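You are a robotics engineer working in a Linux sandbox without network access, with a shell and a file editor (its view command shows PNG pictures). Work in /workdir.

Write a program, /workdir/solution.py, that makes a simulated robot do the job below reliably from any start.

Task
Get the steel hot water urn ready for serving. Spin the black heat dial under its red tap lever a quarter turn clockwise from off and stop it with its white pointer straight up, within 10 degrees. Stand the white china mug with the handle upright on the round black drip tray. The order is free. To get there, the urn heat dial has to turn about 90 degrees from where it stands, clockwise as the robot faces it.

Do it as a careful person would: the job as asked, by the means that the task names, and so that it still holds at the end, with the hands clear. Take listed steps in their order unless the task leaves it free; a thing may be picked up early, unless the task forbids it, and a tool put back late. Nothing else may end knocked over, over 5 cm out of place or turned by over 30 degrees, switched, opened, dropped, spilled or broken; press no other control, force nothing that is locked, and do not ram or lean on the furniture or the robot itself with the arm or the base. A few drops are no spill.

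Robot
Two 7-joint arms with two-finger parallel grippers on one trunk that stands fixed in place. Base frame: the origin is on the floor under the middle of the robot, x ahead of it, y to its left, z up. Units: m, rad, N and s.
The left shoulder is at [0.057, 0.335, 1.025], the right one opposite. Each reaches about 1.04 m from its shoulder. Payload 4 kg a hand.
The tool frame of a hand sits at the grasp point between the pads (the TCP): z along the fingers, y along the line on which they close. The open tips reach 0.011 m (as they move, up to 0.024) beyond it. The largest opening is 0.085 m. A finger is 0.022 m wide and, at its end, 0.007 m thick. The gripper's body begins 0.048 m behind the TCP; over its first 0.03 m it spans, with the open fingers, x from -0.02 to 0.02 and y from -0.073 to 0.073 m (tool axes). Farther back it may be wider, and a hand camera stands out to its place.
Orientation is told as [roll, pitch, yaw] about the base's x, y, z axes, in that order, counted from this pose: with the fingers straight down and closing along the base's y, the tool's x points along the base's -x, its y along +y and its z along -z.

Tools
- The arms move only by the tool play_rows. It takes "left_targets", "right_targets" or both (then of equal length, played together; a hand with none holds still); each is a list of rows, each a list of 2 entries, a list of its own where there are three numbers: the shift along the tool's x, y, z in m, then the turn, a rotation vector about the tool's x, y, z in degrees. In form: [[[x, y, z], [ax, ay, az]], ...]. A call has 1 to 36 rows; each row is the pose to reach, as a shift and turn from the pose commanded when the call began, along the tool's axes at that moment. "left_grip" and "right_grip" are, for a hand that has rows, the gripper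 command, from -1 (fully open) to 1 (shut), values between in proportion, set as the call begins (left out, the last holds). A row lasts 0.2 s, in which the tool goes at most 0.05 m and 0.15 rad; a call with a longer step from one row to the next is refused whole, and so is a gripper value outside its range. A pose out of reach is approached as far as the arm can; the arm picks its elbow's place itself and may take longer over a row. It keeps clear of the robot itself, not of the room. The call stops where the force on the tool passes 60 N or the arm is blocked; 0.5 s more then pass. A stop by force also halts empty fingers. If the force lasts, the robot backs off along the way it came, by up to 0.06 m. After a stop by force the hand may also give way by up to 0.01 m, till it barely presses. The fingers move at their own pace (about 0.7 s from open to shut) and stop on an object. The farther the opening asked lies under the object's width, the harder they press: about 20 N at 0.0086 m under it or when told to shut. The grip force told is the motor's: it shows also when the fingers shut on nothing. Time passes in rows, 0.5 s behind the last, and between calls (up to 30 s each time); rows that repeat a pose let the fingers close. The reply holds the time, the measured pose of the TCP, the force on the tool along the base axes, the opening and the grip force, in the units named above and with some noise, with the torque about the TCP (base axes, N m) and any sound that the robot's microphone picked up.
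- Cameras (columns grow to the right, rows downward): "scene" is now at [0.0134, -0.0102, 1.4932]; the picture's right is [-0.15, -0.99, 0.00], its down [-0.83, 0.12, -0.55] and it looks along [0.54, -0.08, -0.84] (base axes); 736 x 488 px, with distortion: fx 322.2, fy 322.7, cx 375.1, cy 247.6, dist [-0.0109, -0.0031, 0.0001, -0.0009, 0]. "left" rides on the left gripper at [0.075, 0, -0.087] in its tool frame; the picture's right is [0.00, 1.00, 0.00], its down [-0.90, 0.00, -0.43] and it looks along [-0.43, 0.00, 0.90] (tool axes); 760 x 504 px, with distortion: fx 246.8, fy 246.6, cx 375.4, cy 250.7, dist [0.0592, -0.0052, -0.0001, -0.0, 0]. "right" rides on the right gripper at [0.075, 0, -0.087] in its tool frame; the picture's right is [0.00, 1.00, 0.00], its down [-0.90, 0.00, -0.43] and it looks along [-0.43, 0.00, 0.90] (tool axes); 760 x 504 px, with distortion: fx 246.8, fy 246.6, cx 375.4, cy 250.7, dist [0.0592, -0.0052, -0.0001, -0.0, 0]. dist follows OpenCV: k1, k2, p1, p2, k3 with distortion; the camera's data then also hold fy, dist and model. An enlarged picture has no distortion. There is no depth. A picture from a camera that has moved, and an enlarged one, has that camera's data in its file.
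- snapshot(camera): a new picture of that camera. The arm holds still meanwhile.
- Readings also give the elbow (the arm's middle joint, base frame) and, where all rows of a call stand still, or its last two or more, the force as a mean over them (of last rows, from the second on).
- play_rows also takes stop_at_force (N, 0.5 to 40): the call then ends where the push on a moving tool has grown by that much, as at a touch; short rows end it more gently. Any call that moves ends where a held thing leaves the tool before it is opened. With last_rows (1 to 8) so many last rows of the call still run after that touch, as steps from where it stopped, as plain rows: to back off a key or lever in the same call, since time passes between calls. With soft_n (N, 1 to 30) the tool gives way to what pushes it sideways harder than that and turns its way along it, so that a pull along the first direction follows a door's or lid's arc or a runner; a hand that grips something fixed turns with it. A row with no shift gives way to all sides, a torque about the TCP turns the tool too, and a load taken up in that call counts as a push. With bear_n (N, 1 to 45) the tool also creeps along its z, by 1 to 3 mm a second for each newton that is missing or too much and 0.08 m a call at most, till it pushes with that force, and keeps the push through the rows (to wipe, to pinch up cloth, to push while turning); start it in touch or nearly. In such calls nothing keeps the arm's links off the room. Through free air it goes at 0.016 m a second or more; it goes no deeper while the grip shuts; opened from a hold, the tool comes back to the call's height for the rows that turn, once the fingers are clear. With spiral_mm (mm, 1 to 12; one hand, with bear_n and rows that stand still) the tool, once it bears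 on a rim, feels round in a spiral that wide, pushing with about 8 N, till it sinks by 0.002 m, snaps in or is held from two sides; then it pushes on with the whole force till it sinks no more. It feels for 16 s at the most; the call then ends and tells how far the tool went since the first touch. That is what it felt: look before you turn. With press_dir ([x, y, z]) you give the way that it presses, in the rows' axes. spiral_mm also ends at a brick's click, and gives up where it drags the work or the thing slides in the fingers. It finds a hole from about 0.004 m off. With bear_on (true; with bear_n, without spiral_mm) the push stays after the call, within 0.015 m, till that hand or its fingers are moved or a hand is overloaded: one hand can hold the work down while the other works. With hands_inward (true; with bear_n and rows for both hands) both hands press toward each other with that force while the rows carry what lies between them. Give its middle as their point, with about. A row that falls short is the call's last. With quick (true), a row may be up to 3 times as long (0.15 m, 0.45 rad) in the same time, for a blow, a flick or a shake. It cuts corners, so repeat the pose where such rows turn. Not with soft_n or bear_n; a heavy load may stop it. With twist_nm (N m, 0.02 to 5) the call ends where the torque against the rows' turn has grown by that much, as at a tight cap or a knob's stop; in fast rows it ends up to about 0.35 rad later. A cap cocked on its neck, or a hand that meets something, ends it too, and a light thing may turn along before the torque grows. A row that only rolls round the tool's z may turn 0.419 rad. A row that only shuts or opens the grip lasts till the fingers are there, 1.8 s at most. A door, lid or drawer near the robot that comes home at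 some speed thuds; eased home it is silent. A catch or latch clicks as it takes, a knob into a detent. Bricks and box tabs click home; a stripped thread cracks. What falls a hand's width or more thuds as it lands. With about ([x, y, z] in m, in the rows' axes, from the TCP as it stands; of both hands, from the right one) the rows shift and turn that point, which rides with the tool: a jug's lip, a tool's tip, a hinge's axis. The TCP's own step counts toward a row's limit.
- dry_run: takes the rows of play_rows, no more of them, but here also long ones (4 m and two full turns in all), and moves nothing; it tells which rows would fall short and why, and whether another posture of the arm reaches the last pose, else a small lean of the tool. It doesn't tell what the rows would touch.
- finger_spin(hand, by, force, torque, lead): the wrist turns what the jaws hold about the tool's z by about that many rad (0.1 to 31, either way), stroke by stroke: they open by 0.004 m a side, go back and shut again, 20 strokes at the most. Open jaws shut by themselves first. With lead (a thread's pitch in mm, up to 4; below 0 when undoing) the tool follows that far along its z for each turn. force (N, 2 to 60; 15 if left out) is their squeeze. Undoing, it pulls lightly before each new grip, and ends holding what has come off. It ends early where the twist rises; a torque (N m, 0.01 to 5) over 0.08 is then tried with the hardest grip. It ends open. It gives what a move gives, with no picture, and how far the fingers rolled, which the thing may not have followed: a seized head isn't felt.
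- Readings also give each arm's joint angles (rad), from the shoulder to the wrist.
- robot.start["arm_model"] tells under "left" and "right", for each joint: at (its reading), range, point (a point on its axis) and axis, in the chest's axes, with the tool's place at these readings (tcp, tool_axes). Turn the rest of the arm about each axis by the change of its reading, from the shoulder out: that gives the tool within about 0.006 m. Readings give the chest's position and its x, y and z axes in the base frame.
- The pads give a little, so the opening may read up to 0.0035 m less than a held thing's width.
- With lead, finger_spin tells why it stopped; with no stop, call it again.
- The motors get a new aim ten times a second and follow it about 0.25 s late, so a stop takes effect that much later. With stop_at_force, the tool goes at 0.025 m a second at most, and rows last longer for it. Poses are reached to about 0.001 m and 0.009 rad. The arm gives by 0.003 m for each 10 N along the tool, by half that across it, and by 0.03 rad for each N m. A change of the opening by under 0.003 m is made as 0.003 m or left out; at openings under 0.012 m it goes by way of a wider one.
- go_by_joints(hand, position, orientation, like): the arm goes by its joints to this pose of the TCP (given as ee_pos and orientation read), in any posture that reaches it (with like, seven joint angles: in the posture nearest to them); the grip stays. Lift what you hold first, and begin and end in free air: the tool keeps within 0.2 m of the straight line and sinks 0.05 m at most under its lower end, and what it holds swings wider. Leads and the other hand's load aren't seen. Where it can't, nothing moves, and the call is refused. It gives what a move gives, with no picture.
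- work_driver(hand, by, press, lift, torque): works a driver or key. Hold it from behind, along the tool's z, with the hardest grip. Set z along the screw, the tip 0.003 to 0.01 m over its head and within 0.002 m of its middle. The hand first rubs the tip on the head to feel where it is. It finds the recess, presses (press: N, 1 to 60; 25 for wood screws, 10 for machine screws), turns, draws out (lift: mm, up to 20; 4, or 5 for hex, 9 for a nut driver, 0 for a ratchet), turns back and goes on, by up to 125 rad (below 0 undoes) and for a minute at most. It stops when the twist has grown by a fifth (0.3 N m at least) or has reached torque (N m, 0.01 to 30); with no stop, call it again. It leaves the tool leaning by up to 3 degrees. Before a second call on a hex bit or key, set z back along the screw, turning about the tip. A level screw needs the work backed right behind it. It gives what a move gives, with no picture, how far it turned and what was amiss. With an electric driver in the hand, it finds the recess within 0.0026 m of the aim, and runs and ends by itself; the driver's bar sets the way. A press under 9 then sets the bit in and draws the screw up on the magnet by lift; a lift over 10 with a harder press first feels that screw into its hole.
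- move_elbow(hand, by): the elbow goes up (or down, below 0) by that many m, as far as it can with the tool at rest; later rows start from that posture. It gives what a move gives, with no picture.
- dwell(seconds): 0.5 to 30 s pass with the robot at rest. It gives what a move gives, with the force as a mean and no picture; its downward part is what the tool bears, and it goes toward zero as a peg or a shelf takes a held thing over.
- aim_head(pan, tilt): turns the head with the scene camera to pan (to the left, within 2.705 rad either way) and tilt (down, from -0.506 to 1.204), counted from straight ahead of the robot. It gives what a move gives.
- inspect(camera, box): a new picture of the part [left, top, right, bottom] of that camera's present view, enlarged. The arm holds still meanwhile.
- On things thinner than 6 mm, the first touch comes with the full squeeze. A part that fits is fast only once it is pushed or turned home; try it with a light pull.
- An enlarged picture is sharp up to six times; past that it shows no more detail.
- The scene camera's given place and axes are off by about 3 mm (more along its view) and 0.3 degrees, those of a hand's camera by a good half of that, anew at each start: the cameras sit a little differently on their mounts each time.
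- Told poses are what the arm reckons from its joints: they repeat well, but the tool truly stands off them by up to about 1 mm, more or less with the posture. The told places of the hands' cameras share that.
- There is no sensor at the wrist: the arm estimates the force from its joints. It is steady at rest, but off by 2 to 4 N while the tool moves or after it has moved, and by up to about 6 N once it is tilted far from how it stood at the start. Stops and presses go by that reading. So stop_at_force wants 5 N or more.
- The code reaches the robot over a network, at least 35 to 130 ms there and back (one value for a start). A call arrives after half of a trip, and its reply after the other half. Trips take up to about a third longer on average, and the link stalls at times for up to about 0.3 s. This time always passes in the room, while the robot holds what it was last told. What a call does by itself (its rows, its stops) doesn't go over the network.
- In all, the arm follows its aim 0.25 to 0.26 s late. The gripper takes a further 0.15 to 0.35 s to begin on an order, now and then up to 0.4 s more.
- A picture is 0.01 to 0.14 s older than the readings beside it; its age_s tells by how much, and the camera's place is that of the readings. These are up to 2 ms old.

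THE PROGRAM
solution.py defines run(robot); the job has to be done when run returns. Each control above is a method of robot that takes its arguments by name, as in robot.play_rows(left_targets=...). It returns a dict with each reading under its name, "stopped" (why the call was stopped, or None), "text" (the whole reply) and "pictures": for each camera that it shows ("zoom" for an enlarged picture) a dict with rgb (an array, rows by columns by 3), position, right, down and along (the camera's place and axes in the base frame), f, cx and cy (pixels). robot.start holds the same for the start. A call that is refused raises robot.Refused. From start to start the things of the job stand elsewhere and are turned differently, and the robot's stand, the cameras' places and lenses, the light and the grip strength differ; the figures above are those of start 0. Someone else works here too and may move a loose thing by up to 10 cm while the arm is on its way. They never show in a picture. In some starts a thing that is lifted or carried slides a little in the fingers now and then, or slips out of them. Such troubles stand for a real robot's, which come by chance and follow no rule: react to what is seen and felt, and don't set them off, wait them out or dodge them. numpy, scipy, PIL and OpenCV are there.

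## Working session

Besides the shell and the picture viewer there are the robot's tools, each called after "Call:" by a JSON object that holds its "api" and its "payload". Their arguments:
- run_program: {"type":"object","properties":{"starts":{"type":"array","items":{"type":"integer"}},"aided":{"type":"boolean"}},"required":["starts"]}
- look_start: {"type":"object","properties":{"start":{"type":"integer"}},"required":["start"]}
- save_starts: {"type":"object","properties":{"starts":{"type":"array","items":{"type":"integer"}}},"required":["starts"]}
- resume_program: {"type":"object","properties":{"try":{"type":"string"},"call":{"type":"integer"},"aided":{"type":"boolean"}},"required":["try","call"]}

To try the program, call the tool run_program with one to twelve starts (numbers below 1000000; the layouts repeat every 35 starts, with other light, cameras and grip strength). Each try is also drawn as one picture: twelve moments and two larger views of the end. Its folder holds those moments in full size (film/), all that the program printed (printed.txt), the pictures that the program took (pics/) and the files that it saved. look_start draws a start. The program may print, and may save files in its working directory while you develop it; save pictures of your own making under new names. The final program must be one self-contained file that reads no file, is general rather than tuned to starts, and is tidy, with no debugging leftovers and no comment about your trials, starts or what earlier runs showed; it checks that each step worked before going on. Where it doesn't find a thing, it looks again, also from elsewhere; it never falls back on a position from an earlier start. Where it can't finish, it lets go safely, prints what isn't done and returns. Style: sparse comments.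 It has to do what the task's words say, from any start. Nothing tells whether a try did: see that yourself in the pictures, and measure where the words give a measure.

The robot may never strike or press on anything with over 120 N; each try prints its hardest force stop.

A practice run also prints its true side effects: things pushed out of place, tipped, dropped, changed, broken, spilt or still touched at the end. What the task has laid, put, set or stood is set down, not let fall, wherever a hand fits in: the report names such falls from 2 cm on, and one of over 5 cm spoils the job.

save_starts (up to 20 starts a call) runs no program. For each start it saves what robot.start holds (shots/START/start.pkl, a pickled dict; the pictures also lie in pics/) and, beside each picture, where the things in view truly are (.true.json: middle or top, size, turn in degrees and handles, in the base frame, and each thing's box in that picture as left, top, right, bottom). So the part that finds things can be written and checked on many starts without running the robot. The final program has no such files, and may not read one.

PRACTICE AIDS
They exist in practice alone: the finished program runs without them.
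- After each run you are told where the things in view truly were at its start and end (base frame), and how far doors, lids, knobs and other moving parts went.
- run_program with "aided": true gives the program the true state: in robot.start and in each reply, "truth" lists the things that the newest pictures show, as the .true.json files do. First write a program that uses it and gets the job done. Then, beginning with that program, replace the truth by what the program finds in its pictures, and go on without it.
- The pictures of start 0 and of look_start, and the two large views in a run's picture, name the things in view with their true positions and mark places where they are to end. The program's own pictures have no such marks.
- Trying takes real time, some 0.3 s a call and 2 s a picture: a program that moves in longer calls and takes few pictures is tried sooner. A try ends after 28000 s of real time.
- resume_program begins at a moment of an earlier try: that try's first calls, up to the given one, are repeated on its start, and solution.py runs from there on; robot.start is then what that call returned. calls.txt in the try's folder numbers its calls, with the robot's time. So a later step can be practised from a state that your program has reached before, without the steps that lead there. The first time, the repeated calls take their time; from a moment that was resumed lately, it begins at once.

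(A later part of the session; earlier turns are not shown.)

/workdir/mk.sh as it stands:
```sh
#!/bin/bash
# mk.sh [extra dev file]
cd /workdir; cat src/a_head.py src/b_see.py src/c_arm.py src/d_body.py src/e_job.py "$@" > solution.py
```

View /workdir/pics/b.png

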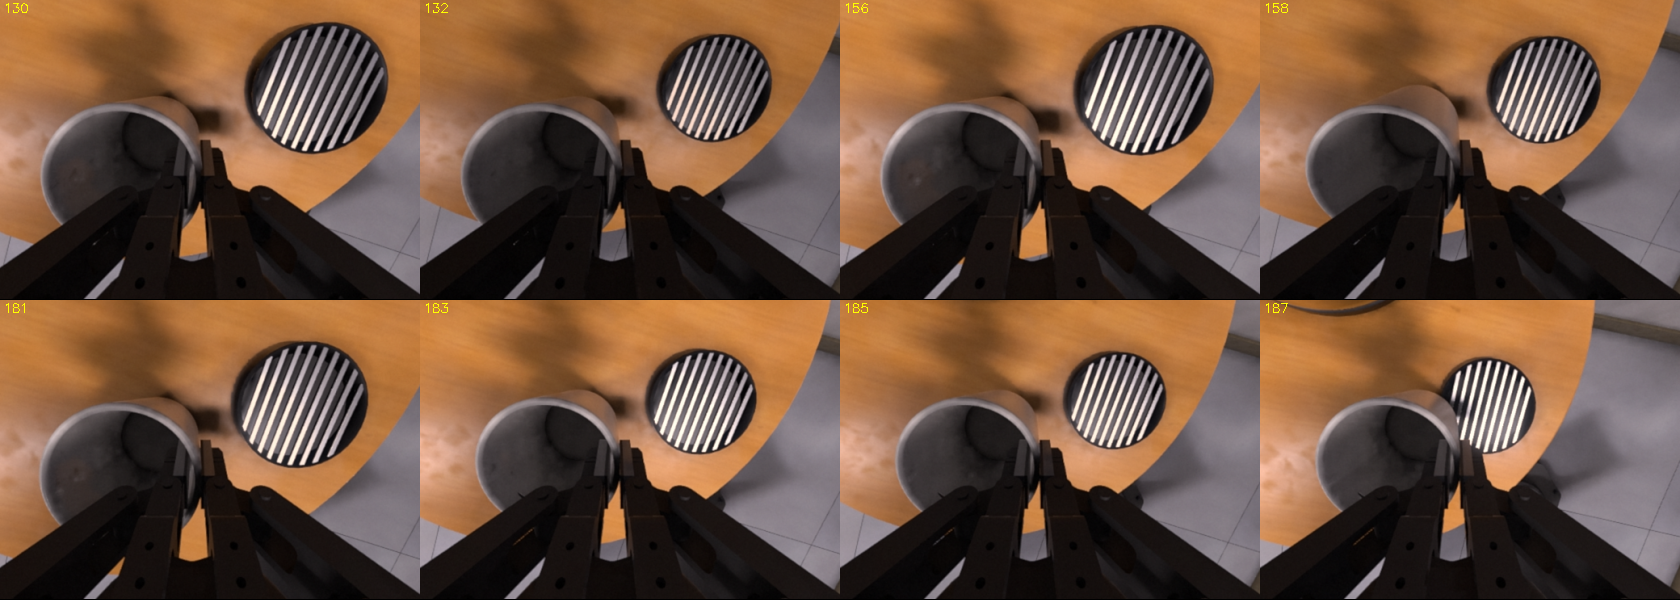

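```bash
cd /workdir && ./mk.sh && wc -l solution.py && awk 'length>120{print FILENAME": "FNR": "length}' solution.py; sed -n '/moving the robot/,/^# -* the mug/p' solution.py
```

```text
1180 solution.py
solution.py: 249: 121
solution.py: 269: 121
solution.py: 384: 122
solution.py: 545: 122
solution.py: 607: 122
# ---------------------------------------------------------------- moving the robot

class Body:
    """Moves and looks, with what is known of the table's things."""

    def __init__(self, robot):
        self.robot, self.now = robot, dict(robot.start)
        self.arms = {hand: Arm(robot.start, hand) for hand in HANDS}
        self.head = Picture(robot.start["pictures"]["scene"])
        self.skew = np.eye(3)
        self.urn = self.tray = self.mug = None
        self.out = set()

    def call(self, tool, **arguments):
        try:
            self.now.update(getattr(self.robot, tool)(**arguments))
        except self.robot.Refused as refusal:
            raise Trouble(f"{tool} was refused: {refusal}") from None

    def pose(self, hand):
        turn = Rotation.from_euler("xyz", self.now[hand + "_orientation"]).as_matrix()
        return np.array(self.now[hand + "_ee_pos"]), turn @ TOOL_DOWN

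    def joints(self, hand):
        return np.array(self.now[hand + "_joint angles"])

    def opening(self, hand):
        return self.now[hand + "_width"]

    def force(self, hand):
        return np.array(self.now[hand + "_ft_force"])

    def place_knob(self, knob):
        """Shifts the urn to where a hand saw its knob, and corrects the head's aim by the difference."""
        guess, eye = self.urn.at(KNOB), self.head.position
        self.urn = self.urn._replace(foot=self.urn.foot + knob - guess)
        self.skew = spin(np.cross(unit(guess - eye), unit(knob - eye))) @ self.skew

    def standing(self, picture, rim):
        """The rim, moved along its ray to the height of a mug on the tray, or else on the table."""
        high, low = (picture.at_level(rim, self.urn.foot[2] + MUG_HEIGHT + base) for base in (TRAY_HEIGHT, 0))
        return high if self.tray is not None and norm((high - self.tray)[:2]) < TRAY_RADIUS else low

    def obstacles(self, mug=True):
        base = self.urn.foot[2]
        middles = self.urn.at(URN_PARTS[:, :3] * FLAT)[:, :2]
        parts = [MAST, *np.c_[middles, URN_PARTS[:, 2], URN_PARTS[:, 3:] + base]]
        if self.tray is not None:
            parts.append([*self.tray[:2], TRAY_RADIUS, base, base + TRAY_HEIGHT])
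        if mug and self.mug is not None:
            rim, handle = self.mug
            if handle is None:
                parts.append([*rim[:2], HANDLE_REACH, base, rim[2]])
            else:
                parts += [[*rim[:2], MUG_RADIUS, base, rim[2]], [*(rim + 0.06 * heading(handle))[:2], 0.02, base, rim[2]]]
        return np.array(parts)

    def clearance(self, hand, joints, opening=FULL_OPEN, mug=True, tips=True):
        balls = self.arms[hand].balls(joints, opening, tips)
        other = HANDS[1 - HANDS.index(hand)]
        far = self.arms[other].balls(self.joints(other), FULL_OPEN)
        far = np.vstack([far, [[*(self.arms[other].shoulder - UP * down), 0.05] for down in (0.07, 0.14, 0.21)]])
        apart = np.linalg.norm(balls[:, None, :3] - far[:, :3], axis=2) - balls[:, 3:] - far[:, 3]
        return min(gap_to(balls, self.urn.foot[2], self.obstacles(mug)), apart.min() - 0.02)

    def follow(self, hand, joints, poses, slack=0.3, gap=0.01, **shape):
        """The posture in which the arm ends after these poses, or None if one is awkward or too tight."""
        arm = self.arms[hand]
        for pose in poses:
            joints = None if joints is None else arm.solve(pose, joints)
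            if joints is None or arm.slack(joints) < slack or self.clearance(hand, joints, **shape) < gap:
                return None
        return joints

    def play(self, hand, rows, opening=None, **options):
        if opening is not None:
            options[hand + "_grip"] = float(np.clip(1 - 2 * opening / FULL_OPEN, -1, 1))
        self.call("play_rows", **{hand + "_targets": rows}, **options)
        return self.now["stopped"]

    def grip(self, hand, opening):
        self.play(hand, [STILL] * 6, opening)

    def trace(self, hand, poses, **options):
        """Runs through the poses and settles; gives the reason if the robot stopped early."""
        poses = poses + poses[-1:] * 2
        for first in range(0, len(poses), 36):
            position, axes = self.pose(hand)
            rows = [[(axes.T @ (p - position)).tolist(), (turn_of(axes.T @ a) / DEG).tolist()]
                    for p, a in poses[first:first + 36]]
            if self.play(hand, rows, **options):
                return self.now["stopped"]
        return None

    def off(self, hand, goal):
        position, axes = self.pose(hand)
        return max(norm(goal[0] - position), 0.15 * norm(turn_of(axes.T @ goal[1])))

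    def move(self, hand, goal, step=0.03, within=0.003, **options):
        """A straight move through free air."""
        for _ in range(3):
            stopped = self.trace(hand, between(self.pose(hand), goal, step), **options)
            if stopped:
                raise Trouble(f"the {hand} hand was stopped: {stopped}")
            if self.off(hand, goal) < within:
                return
        if self.off(hand, goal) > 0.006:
            raise Trouble(f"the {hand} hand does not reach its goal")

    def feel(self, hand, goal, force, step=0.003):
        """A slow straight move that ends at a touch; tells whether there was one."""
        return bool(self.trace(hand, between(self.pose(hand), goal, step), stop_at_force=force))

    def swing(self, hand, joints):
        pose = self.arms[hand].chain(joints)[0]
        angles = Rotation.from_matrix(pose[1] @ TOOL_DOWN).as_euler("xyz")
        self.call("go_by_joints", hand=hand, position=pose[0].tolist(), orientation=angles.tolist(), like=joints.tolist())
        if self.now["stopped"] or self.off(hand, pose) > 0.02:
            raise Trouble(f"the {hand} arm did not get to its posture: {self.now['stopped']}")

    def tuck_for(self, hand, joints):
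        """The drawn-in posture from which the arm gets to and from these joint angles most freely."""
        arm = self.arms[hand]
        direction = azimuth(arm.chain(joints)[1][5] - arm.shoulder)
        options = [arm.tucked(arm.outward * np.clip(arm.outward * direction + aside, -0.7, 1.4))
                   for aside in (0, -0.3, 0.3, -0.6, 0.6)]
        gaps = [min(self.clearance(hand, q) for q in np.linspace(tuck, joints, 16)) for tuck in options]
        best = int(np.argmax(np.minimum(gaps, 0.035)))
        return options[best], gaps[best]

    def route(self, hand, pose):
        """The postures by which the parked arm gets to the pose, or None."""
        joints = self.arms[hand].posture(pose)
        tuck, gap = (None, 0) if joints is None else self.tuck_for(hand, joints)
        return (tuck, joints) if gap > 0.02 else None

    def reach_out(self, hand, pose):
        """From the side of the trunk, round at short radius, then out to the pose."""
        tuck, joints = self.route(hand, pose)
        self.swing(hand, tuck)
        self.out.add(hand)
        self.swing(hand, joints)

    def park(self, hand):
        """Draws the hand in, then swings it to the side of the trunk, out of the head's view."""
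        arm = self.arms[hand]
        if hand in self.out:
            self.swing(hand, self.tuck_for(hand, self.joints(hand))[0])
            self.out.remove(hand)
        position, axes = self.pose(hand)
        away = (position - arm.shoulder) * FLAT
        if norm(away) > 0.32:
            inside = arm.shoulder * FLAT + 0.3 * unit(away) + UP * max(position[2], arm.shoulder[2])
            self.trace(hand, between((position, axes), (inside, axes)))
        side = arm.tucked(1.4 * arm.outward, np.copysign(1.5, self.joints(hand)[6]))
        if self.off(hand, arm.chain(side)[0]) > 0.02:
            self.swing(hand, side)

    def park_both(self):
        for hand in HANDS:
            self.park(hand)

    def develop(self, camera, name):
        picture = Picture(self.now["pictures"][name])
        if camera == "scene":
            picture.axes = picture.axes @ self.skew.T
        return picture

    def picture(self, camera):
        self.call("snapshot", camera=camera)
        picture = self.develop(camera, camera)
        if camera == "scene":
            self.head = picture
        else:
            picture.hide_hand(self.pose(camera), self.opening(camera))
        return picture

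    def view(self, camera):
        """The camera as it stands now, without a new picture."""
        if camera == "scene":
            return self.head
        hand = Picture(self.robot.start["pictures"][camera])
        start = Rotation.from_euler("xyz", self.robot.start[camera + "_orientation"]).as_matrix() @ TOOL_DOWN
        position, axes = self.pose(camera)
        hand.position, hand.axes = position + axes @ HAND_CAMERA, hand.axes @ start @ axes.T
        return hand

    def close_up(self, camera, point, radius):
        """An enlarged picture of a ball round the point."""
        view = self.view(camera)
        pixels = view.project(point + radius * np.vstack([view.axes, -view.axes]))
        size = np.array(view.rgb.shape[1::-1])
        low = np.clip(np.nanmin(pixels, 0), 0, size - 40)
        high = np.clip(np.nanmax(pixels, 0), low + 40, size)
        self.call("inspect", camera=camera, box=[int(v) for v in (*low, *high)])
        return self.develop(camera, "zoom")

    def aim(self, pan, tilt):
        self.call("aim_head", pan=float(np.clip(pan, -2.6, 2.6)), tilt=float(np.clip(tilt, -0.4, 1.2)))
        return self.picture("scene")

    def look_at(self, point):
        line = point - self.head.position
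        return self.aim(azimuth(line), np.arctan2(-line[2], norm(line[:2])))


# ---------------------------------------------------------------- looking over the table

def locate_urn(body):
    """Looks round for the urn. A place refined from close by is kept unless the urn has moved."""
    urn = find_urn(body.picture("scene"))
    for tilt, pan in product((0.8, 0.4), (0, -0.6, 0.6, -1.2, 1.2, -1.9, 1.9)):
        urn = urn or find_urn(body.aim(pan, tilt))
    if urn is None:
        raise Trouble("the urn is nowhere to be seen")
    urn = find_urn(body.look_at(urn.at(LEVER))) or urn
    if body.urn is None or norm(urn.foot - body.urn.foot) > 0.03:
        body.urn = urn


def note_things(body, picture, least_rim, least_tray):
    """Notes the mug and the tray, where the picture shows them; tells whether both are known now."""
    urn = body.urn
    rim = find_rim(picture, urn, urn.foot + UP * MUG_HEIGHT, 0.55, least_rim) if body.mug is None else None
    if rim is not None:
        picture.hide_mug(rim)
    elif body.mug is not None:
        picture.hide_mug(body.mug.rim)
    if body.tray is None:
        body.tray = find_tray(picture, urn, urn.foot + UP * TRAY_HEIGHT, 0.55, least_tray)
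    if rim is not None:
        body.mug = Mug(body.standing(picture, rim), find_handle(picture, rim))
    return body.mug is not None and body.tray is not None


def locate_things(body):
    """Looks for the mug and the tray round the urn: with the head, then from above with the hands."""
    body.mug = body.tray = None
    for out, left in ((0.15, 0.15), (0.15, -0.15), (0.35, 0), (0, 0.35), (0, -0.35)):
        place = body.urn.at([out, left, 0.03])
        body.look_at(place)
        if note_things(body, body.close_up("scene", place, 0.33), HEAD_RIM, HEAD_TRAY):
            picture = body.close_up("scene", body.mug.rim - UP * 0.04, 0.13)
            rim = find_rim(picture, body.urn, body.mug.rim, 0.02, HEAD_RIM)
            if rim is not None:
                picture.hide_mug(rim)
                body.mug = Mug(body.standing(picture, rim), find_handle(picture, rim))
            return
    for (out, left), hand in product(((0.22, 0.28), (0.22, -0.28), (0.35, 0)), HANDS):
        place = body.urn.at([out, left, 0.3])
        view = place, facing(azimuth(place - body.arms[hand].shoulder), 55 * DEG)
        if body.route(hand, view):
            body.reach_out(hand, view)
            known = note_things(body, body.picture(hand), HAND_RIM, HAND_TRAY)
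            body.park(hand)
            if known:
                return


def survey(body):
    body.park_both()
    locate_urn(body)
    locate_things(body)

# ---------------------------------------------------------------- the dial

class DialJob:
    GOAL = "the heat dial's pointer stands straight up"
    ATTEMPTS, OPENING = 3, KNOB_WIDTH + 0.014

    def __init__(self, body):
        self.body = body
        self.knob = self.angle = self.engaged = self.free_force = None

    def pose(self, grip, roll=0.0, back=0.0):
        """The hand on the knob, rolled clockwise about the dial's axis and drawn back along its fingers."""
        inward = heading(self.body.urn.yaw)
        axes = spin(inward * (grip.roll + roll)) @ facing(self.body.urn.yaw - grip.lean, grip.pitch)
        x, y, z = np.abs(inward @ axes)
        deepest = tip_reach(KNOB_WIDTH) * z + 0.011 * x + 0.019 * y
        return self.knob - axes[:, 2] * ((deepest - KNOB_DEPTH) / z + back), axes

    def stand_off(self, grip, aside):
        position, axes = self.pose(grip, grip.sweep / 2, 0.07)
        return position + UP * 0.012 + self.body.urn.axes[1] * aside, axes

    def with_views(self, grip):
        """The grip with places side by side from which its arm can look at the dial, or None."""
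        body, hand = self.body, grip.hand
        for asides in ((0.03, -0.03, 0.0), (0.06, 0.0, 0.03), (-0.06, 0.0, -0.03), (0.075, 0.025, 0.05)):
            way = [self.stand_off(grip, aside) for aside in asides] + [self.pose(grip, back=0.035)]
            if body.follow(hand, body.arms[hand].posture(way[0]), way, 0.2, 0.005) is not None:
                if hand in body.out or body.route(hand, way[0]):
                    return grip._replace(asides=asides)
        return None

    def plan(self, hands):
        """The squarest grip that an arm can roll through a stroke clear of tap, tray and mug."""
        body, ranked, gaps = self.body, [], {}
        balls, things = hand_balls(self.OPENING, tips=False), body.obstacles()
        for lean, pitch, roll in product((0, 5, -5, 9, -9, 13, -13), range(14, 33, 3), range(-44, 45, 4)):
            pose = self.pose(DialGrip(None, lean * DEG, pitch * DEG, roll * DEG, 0, None))
            gaps[lean, pitch, roll] = gap_to(placed(balls, pose), body.urn.foot[2] + TRAY_HEIGHT, things)
        for (lean, pitch, roll), sweep in product(gaps, (24, 16)):
            gap = min(gaps.get((lean, pitch, roll + part), 0) for part in range(0, sweep + 1, 4))
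            if gap > 0.007:
                cost = 0.6 * abs(lean) + 0.05 * abs(roll + sweep / 2) - 0.4 * sweep - 1000 * min(gap, 0.015)
                ranked.append((cost, *np.radians([lean, pitch, roll, sweep])))
        for slack in (0.4, 0.25, 0.12):
            for (_, *angles), hand in product(sorted(ranked), hands):
                grip = DialGrip(hand, *angles, None)
                way = [self.pose(grip, part * grip.sweep) for part in (1, 0.5, 0)]
                joints = body.arms[hand].posture(way[0])
                if body.follow(hand, joints, way, slack, 0.005, opening=self.OPENING, tips=False) is not None:
                    grip = self.with_views(grip)
                    if grip:
                        return grip
        raise Trouble("no arm gets at the dial")

    def locate(self, grip):
        """Finds the knob and its pointer in pictures from two places or more."""
        body, hand, earlier = self.body, grip.hand, []
        for aside in grip.asides:
            view = self.stand_off(grip, aside)
            if body.off(hand, view) > 0.01:
                body.move(hand, view)
            pointer = find_pointer(body.close_up(hand, self.knob, 0.06), body.urn, self.knob, 0.025, 0.85)
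            if pointer is None:
                continue
            for other in earlier:
                knob = knob_from(other, pointer, body.urn)
                if knob is not None:
                    self.knob, self.angle = knob, (other.angle + pointer.angle) / 2
                    body.place_knob(knob)
                    return
            earlier.append(pointer)
        raise Trouble("the dial's pointer is not to be seen")

    def read(self, hand):
        """The pointer's angle, clockwise from straight up, or None if it is not seen."""
        pointer = find_pointer(self.body.close_up(hand, self.knob, 0.035), self.body.urn, self.knob, 0.007, 0.6)
        self.angle = None if pointer is None else pointer.angle
        return self.angle

    def enter(self, grip, roll):
        """Slides the open fingers over the knob, and backs off a little if their tips meet the urn."""
        body, hand = self.body, grip.hand
        body.move(hand, self.pose(grip, roll, 0.035), within=0.0015, opening=self.OPENING)
        self.engaged, self.free_force = grip, body.force(hand)
        goal = self.pose(grip, roll)
        if body.feel(hand, goal, 8, step=0.004):
            short = (goal[0] - body.pose(hand)[0]) @ goal[1][:, 2]
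            if short > 0.005:
                raise Trouble("the fingers met something before the knob")
            self.knob = self.knob - goal[1][:, 2] * (max(short, 0) + 0.002)
            body.move(hand, self.pose(grip, roll))

    def take(self, hand):
        """Shuts on the knob, and gives way until the hand no longer pushes the urn."""
        body = self.body
        body.grip(hand, KNOB_WIDTH - 0.008)
        if abs(body.opening(hand) - KNOB_WIDTH) > 0.0055:
            raise Trouble("the fingers missed the knob")
        for _ in range(3):
            push = body.force(hand) - self.free_force
            if norm(push) < 6:
                break
            shift = unit(push) * min(0.00018 * norm(push), 0.0025)
            self.knob = self.knob + shift
            body.play(hand, [[(body.pose(hand)[1].T @ shift).tolist(), STILL[1]]] * 4)

    def stroke(self, grip, turn):
        body, hand = self.body, grip.hand
        roll = 0.0 if turn > 0 else grip.sweep
        if self.engaged is None:
            self.enter(grip, roll)
        else:
            body.trace(hand, between(body.pose(hand), self.pose(grip, roll), angle=0.05))
        self.take(hand)
        position, axes = body.pose(hand)
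        about = axes.T @ heading(body.urn.yaw) * turn / DEG
        count = int(abs(turn) / 0.05) + 1
        rows = [[STILL[0], (about * min(k / count, 1)).tolist()] for k in range(1, count + 4)]
        body.play(hand, rows, about=(axes.T @ (self.knob - position)).tolist())
        body.grip(hand, self.OPENING)

    def let_go(self):
        body, grip = self.body, self.engaged
        if grip is not None:
            if body.opening(grip.hand) < self.OPENING - 0.005:
                body.grip(grip.hand, self.OPENING)
            position, axes = body.pose(grip.hand)
            body.move(grip.hand, (position - axes[:, 2] * 0.035, axes), step=0.015)
            self.engaged = None
            body.move(grip.hand, self.stand_off(grip, grip.asides[-1]))

    def run(self):
        body = self.body
        survey(body)
        self.knob = body.urn.at(KNOB)
        grip = self.plan(HANDS)
        hand = grip.hand
        body.reach_out(hand, self.stand_off(grip, grip.asides[0]))
        self.locate(grip)
        grip = self.plan([hand])
        for _ in range(12):
            if abs(self.angle) > 3 * DEG:
                self.stroke(grip, -self.angle / np.ceil(abs(self.angle) / grip.sweep - 0.03))
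                if self.read(hand) is not None and abs(self.angle) > 3 * DEG:
                    continue
            self.let_go()
            if self.read(hand) is None:
                self.locate(grip)
            if abs(self.angle) < 4 * DEG:
                return
        raise Trouble("the dial does not follow the fingers")


# ---------------------------------------------------------------- the mug
```

```bash
cd /workdir && sed -n '/^# -* the mug/,$p' solution.py
```

```text
# ---------------------------------------------------------------- the mug

class MugJob:
    GOAL = "the mug stands on the drip tray"
    ATTEMPTS, OPENING, FLOAT = 6, 0.042, 0.017

    def __init__(self, body):
        self.body, self.hand, self.holding = body, None, False
        self.tried, self.fresh_grips = [], 2

    def axes(self, grip):
        return facing(grip.yaw, np.pi / 2 - grip.tilt)

    def pose(self, grip, rim):
        """The hand with the mug's wall between its fingers, one of them inside."""
        axes = self.axes(grip)
        wall = rim + axes[:, 1] * grip.side * RIM_RADIUS
        return wall - UP * 0.023 * np.cos(grip.tilt) - axes[:, 2] * 0.009, axes

    def hover(self, grip, rim):
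        """The hand above the mug, with its camera looking down into it."""
        axes = self.axes(grip)
        return rim + UP * 0.11 - heading(grip.yaw) * 0.1 * grip.tilt, axes

    def goal(self):
        return self.body.tray + UP * MUG_HEIGHT

    def carry_way(self, start, goal, offset):
        """Poses from start to goal that keep the mug's rim (at offset in the tool frame) away from the urn."""
        foot, way = self.body.urn.foot, []
        least = min(0.235, *(norm((pose[0] + pose[1] @ offset - foot)[:2]) for pose in (start, goal)))
        for position, axes in between(start, goal, 0.02):
            away = (position + axes @ offset - foot) * FLAT
            way.append((position + unit(away) * max(0, least - norm(away)), axes))
        return way

    def landing(self, hand, joints, start, offset, slack):
        """The pose over the tray that the arm reaches with the least fuss, or None."""
        body, shoulder = self.body, self.body.arms[hand].shoulder
        rim = start[0] + start[1] @ offset
        radial = wrap(azimuth(self.goal() - shoulder) - azimuth(start[1][:, 0] + start[1][:, 2]))
        for turn in sorted(radial + np.arange(-90, 91, 15) * DEG, key=lambda t: abs(t - radial) + 0.5 * abs(t)):
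            axes = spin(UP * turn) @ start[1]
            goal = self.goal() - axes @ offset, axes
            if body.arms[hand].posture(goal) is None:
                continue
            way = self.carry_way(raised(start, self.goal()[2] - rim[2]), goal, offset)[::2] + [goal, raised(goal, 0.09)]
            if body.follow(hand, joints, way, slack, 0.012, opening=self.OPENING, mug=False) is not None:
                return goal
        return None

    def plan(self, hands, from_here=False):
        """A pinch of the rim, away from the handle, with which one arm gets the mug to the tray."""
        body, ranked = self.body, []
        rim, handle = body.mug
        for hand, turn, tilt, side in product(hands, range(-90, 91, 15), (5, 15, 25, 35), (1, -1)):
            grip = MugGrip(hand, azimuth(rim - body.arms[hand].shoulder) + turn * DEG, tilt * DEG, side)
            spot = azimuth(self.axes(grip)[:, 1] * side)
            apart = np.pi if handle is None else abs(wrap(spot - handle))
            if apart > 60 * DEG:
                again = sum(abs(wrap(spot - earlier)) < 40 * DEG for earlier in self.tried)
                ranked.append((abs(turn) + 1.5 * abs(tilt - 15) + 0.5 * max(0, 110 - apart / DEG) + 100 * again, grip))
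        for slack in (0.6, 0.4, 0.2):
            for _, grip in sorted(ranked):
                hand, arm, pose = grip.hand, body.arms[grip.hand], self.pose(grip, rim)
                joints = arm.posture(pose)
                if joints is None or arm.slack(joints) < slack:
                    continue
                if from_here:
                    joints, way = body.joints(hand), between(body.pose(hand), self.hover(grip, rim), 0.05, 0.2)
                else:
                    joints, way = arm.posture(self.hover(grip, rim)), [self.hover(grip, rim)]
                joints = body.follow(hand, joints, way + [raised(pose, 0.05), pose], min(slack, 0.3), 0.012,
                                     opening=self.OPENING, mug=False)
                if joints is not None and self.landing(hand, joints, pose, pose[1].T @ (rim - pose[0]), slack):
                    if from_here or body.route(hand, self.hover(grip, rim)):
                        return grip
        raise Trouble("no arm gets the mug to the tray")

    def look(self, radius):
        """A picture from the hand, and the mug's rim in it if that is within the radius of where it was."""
        body = self.body
        picture = body.picture(self.hand)
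        rim = find_rim(picture, body.urn, body.mug.rim, radius, HAND_RIM if radius > 0.03 else KNOWN_RIM)
        picture.hide_mug(body.mug.rim if rim is None else rim)
        return picture, rim

    def track_tray(self, picture):
        """Refines the tray's place from close by, and follows it if it was moved."""
        body = self.body
        tray = find_tray(picture, body.urn, body.tray, 0.14, HAND_TRAY)
        close = tray is not None and norm((tray - picture.position)[:2]) < 0.15
        if tray is None:
            picture = body.close_up("scene", body.tray, 0.2)
            picture.hide_hand(body.pose(self.hand), body.opening(self.hand))
            picture.hide_mug(body.mug.rim)
            tray = find_tray(picture, body.urn, body.tray, 0.14, HAND_TRAY)
        if close or (tray is not None and norm(tray - body.tray) > 0.02):
            body.tray = tray

    def home_in(self, grip):
        """Hovers over the mug until it is seen where it was expected."""
        body, hand = self.body, grip.hand
        for _ in range(5):
            picture, rim = self.look(0.14)
            if rim is None:
                raise Trouble("the hand's camera does not see the mug")
            handle, rim = find_handle(picture, rim), body.standing(picture, rim)
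            moved = norm((rim - body.mug.rim)[:2]) > 0.025
            body.mug = Mug(rim, body.mug.handle if handle is None and not moved else handle)
            self.tried = [] if moved else self.tried
            self.track_tray(picture)
            grip = self.plan([hand], from_here=True)
            if not moved:
                return grip
            body.move(hand, self.hover(grip, rim))
        raise Trouble("the mug does not stay put")

    def still_there(self):
        body = self.body
        picture, rim = self.look(0.025)
        if rim is None or norm((rim - body.mug.rim)[:2]) > 0.008:
            return False
        body.mug = body.mug._replace(rim=picture.at_level(rim, body.mug.rim[2]))
        return True

    def pick(self, grip):
        body, hand = self.body, grip.hand
        for _ in range(4):
            grip = self.home_in(grip)
            above = raised(self.pose(grip, body.mug.rim), 0.06)
            if norm(turn_of(above[1].T @ body.pose(hand)[1])) > 0.3:
                body.move(hand, self.hover(grip, body.mug.rim))
            body.move(hand, above, within=0.002, opening=self.OPENING)
            if self.still_there():
                pose = self.pose(grip, body.mug.rim)
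                body.feel(hand, pose, 7, step=0.005)
                if body.off(hand, pose) < 0.005 and self.still_there():
                    body.grip(hand, 0)
                    self.holding = True
                    if self.held():
                        return
            self.tried.append(azimuth(above[1][:, 1] * grip.side))
            self.release()
            body.move(hand, self.hover(grip, body.mug.rim), opening=FULL_OPEN)
        raise Trouble("the fingers do not get hold of the mug")

    def held(self):
        return self.holding and 0.0012 < self.body.opening(self.hand) < 0.016

    def watch(self):
        """Yields, from one picture after another, the rim's place in the tool frame and how far it has sunk."""
        body, hand, error = self.body, self.hand, None
        position, axes = body.pose(hand)
        offset = first = axes.T @ (body.mug.rim - position)
        while self.held():
            position, axes = body.pose(hand)
            body.mug = body.mug._replace(rim=position + axes @ offset)
            picture, rim = self.look(0.02)
            if error is None:
                # The mug still stands at its known height, which tells the camera's error in depth.
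                error = 0.0 if rim is None else rim[2] - body.mug.rim[2]
            if rim is not None:
                body.mug = body.mug._replace(rim=picture.at_level(rim, rim[2] - error))
                offset = axes.T @ (body.mug.rim - position)
            self.track_tray(picture)
            yield offset, (axes @ (first - offset))[2]
        raise Trouble("the mug slipped out of the fingers")

    def carry(self):
        """Takes the mug in short stages, low over the table, to the tray and sets it down."""
        body, hand = self.body, self.hand
        for offset, sunk in islice(self.watch(), 16):
            here, rim = body.pose(hand), body.mug.rim
            distance = norm((rim - body.tray)[:2])
            if sunk > 0.011 and distance > 0.115 and self.fresh_grips:
                self.fresh_grips -= 1
                raise Trouble("the mug slid in the fingers and needs a fresh grip")
            goal = self.landing(hand, body.joints(hand), here, offset, 0.2)
            if goal is None:
                raise Trouble("the arm does not reach the tray with the mug")
            if distance < 0.005 and self.lower(raised(goal, -0.01 - max(sunk, 0))):
                return
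            halt = max((stage for stage in (0.125, 0.055) if distance > stage + 0.025), default=-1)
            height = self.FLOAT - (TRAY_HEIGHT if halt > 0.1 else 0)
            lift = self.goal()[2] + height - rim[2]
            way = between(body.pose(hand), raised(here, lift), 0.006)
            if lift < 0.008:
                way += [pose for pose in self.carry_way(way[-1], raised(goal, height), offset)
                        if norm((pose[0] + pose[1] @ offset - body.tray)[:2]) > halt]
            body.trace(hand, way)
        raise Trouble("the mug does not get to the tray")

    def lower(self, lowest):
        """Lowers the mug until it bears twice at the same height; tells whether it met something."""
        body, hand, height = self.body, self.hand, np.inf
        for force in (5, 6, 8, 10):
            if not body.feel(hand, lowest, force, step=0.0018):
                return False
            before, height = height, body.pose(hand)[0][2]
            if not self.held() or before - height < 0.002:
                break
        return True

    def release(self):
        """Opens the fingers and draws them straight up out of the mug."""
        body, hand = self.body, self.hand
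        if body.opening(hand) < self.OPENING - 0.005:
            body.grip(hand, self.OPENING)
        self.holding = False
        position, axes = body.pose(hand)
        lift = body.urn.foot[2] + TRAY_HEIGHT + MUG_HEIGHT + 0.06 - position[2]
        if lift > 0.005:
            body.move(hand, raised((position, axes), lift), step=0.015, within=0.006)

    def on_tray(self):
        """Looks the table over with the hands parked, and tells whether the mug stands on the tray."""
        body = self.body
        survey(body)
        if body.mug is None or body.tray is None:
            raise Trouble(f"the {'mug' if body.mug is None else 'tray'} is nowhere to be seen")
        return norm(body.mug.rim - self.goal()) < 0.014

    def run(self):
        body = self.body
        if self.on_tray():
            return
        grip = self.plan(HANDS)
        self.hand = grip.hand
        body.reach_out(grip.hand, self.hover(grip, body.mug.rim))
        if body.opening(grip.hand) < FULL_OPEN - 0.005:
            body.grip(grip.hand, FULL_OPEN)
        self.pick(grip)
        self.carry()
        self.release()
        if not self.on_tray():
            raise Trouble("the mug did not end in the middle of the tray")

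    def let_go(self):
        body, hand = self.body, self.hand
        if hand in body.out:
            if self.held():
                self.lower(raised(body.pose(hand), -0.05))
            self.release()


# ---------------------------------------------------------------- the whole job

def see_through(job):
    """Runs the job, letting go and starting afresh after trouble; tells whether it got done."""
    for _ in range(job.ATTEMPTS):
        try:
            job.run()
            return True
        except Trouble as trouble:
            print(f"Trouble: {trouble}")
        job.let_go()
        job.body.park_both()
    return False


def run(robot):
    body, done = Body(robot), []
    jobs = DialJob(body), MugJob(body)
    try:
        for job in jobs:
            if see_through(job):
                done.append(job)
    except Trouble as trouble:
        print(f"Stopping, since the hand does not get clear: {trouble}")
    for job in jobs:
        print(f"{'Done' if job in done else 'NOT done'}: {job.GOAL}")
```

```bash
cd /workdir && ls && wc -l solution.py src/*.py && cat mk.sh && awk 'length>120{print FILENAME": "FNR": "length}' src/*.py; grep -n -B3 "^# ----" solution.py
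```

```text
dev
mk.sh
pics
runs
shots
solution.py
src
src_debug
start0
summ.py
  1180 solution.py
   115 src/a_head.py
   280 src/b_see.py
    95 src/c_arm.py
   264 src/d_body.py
   426 src/e_job.py
  2360 total
#!/bin/bash
# mk.sh [extra dev file]
cd /workdir; cat src/a_head.py src/b_see.py src/c_arm.py src/d_body.py src/e_job.py "$@" > solution.py
src/b_see.py: 134: 121
src/b_see.py: 154: 121
src/b_see.py: 269: 122
src/d_body.py: 55: 122
src/d_body.py: 117: 122
43-    """A step did not work out."""
44-
45-
46:# ---------------------------------------------------------------- geometry
--
114-MugGrip = namedtuple("MugGrip", "hand yaw tilt side")
115-
116-
117:# ---------------------------------------------------------------- seeing
--
393-    tray = climb(lambda middles: score(middles, gap=0.0018), tray, [(0.001, 0, 0), (0, 0.001, 0)], 1)[0]
394-    return tray if value > least else None
395-
396:# ---------------------------------------------------------------- arms and clearance
--
488-        """The hand drawn in close to the shoulder, fingers down."""
489-        return np.array([direction * self.axes[0][2], -0.05, 0, 1.95, 0, 1.24, roll])
490-
491:# ---------------------------------------------------------------- moving the robot
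--
694-        return self.aim(azimuth(line), np.arctan2(-line[2], norm(line[:2])))
695-
696-
697:# ---------------------------------------------------------------- looking over the table
--
752-    locate_urn(body)
753-    locate_things(body)
754-
755:# ---------------------------------------------------------------- the dial
--
906-        raise Trouble("the dial does not follow the fingers")
907-
908-
909:# ---------------------------------------------------------------- the mug
--
1152-            self.release()
1153-
1154-
1155:# ---------------------------------------------------------------- the whole job
```

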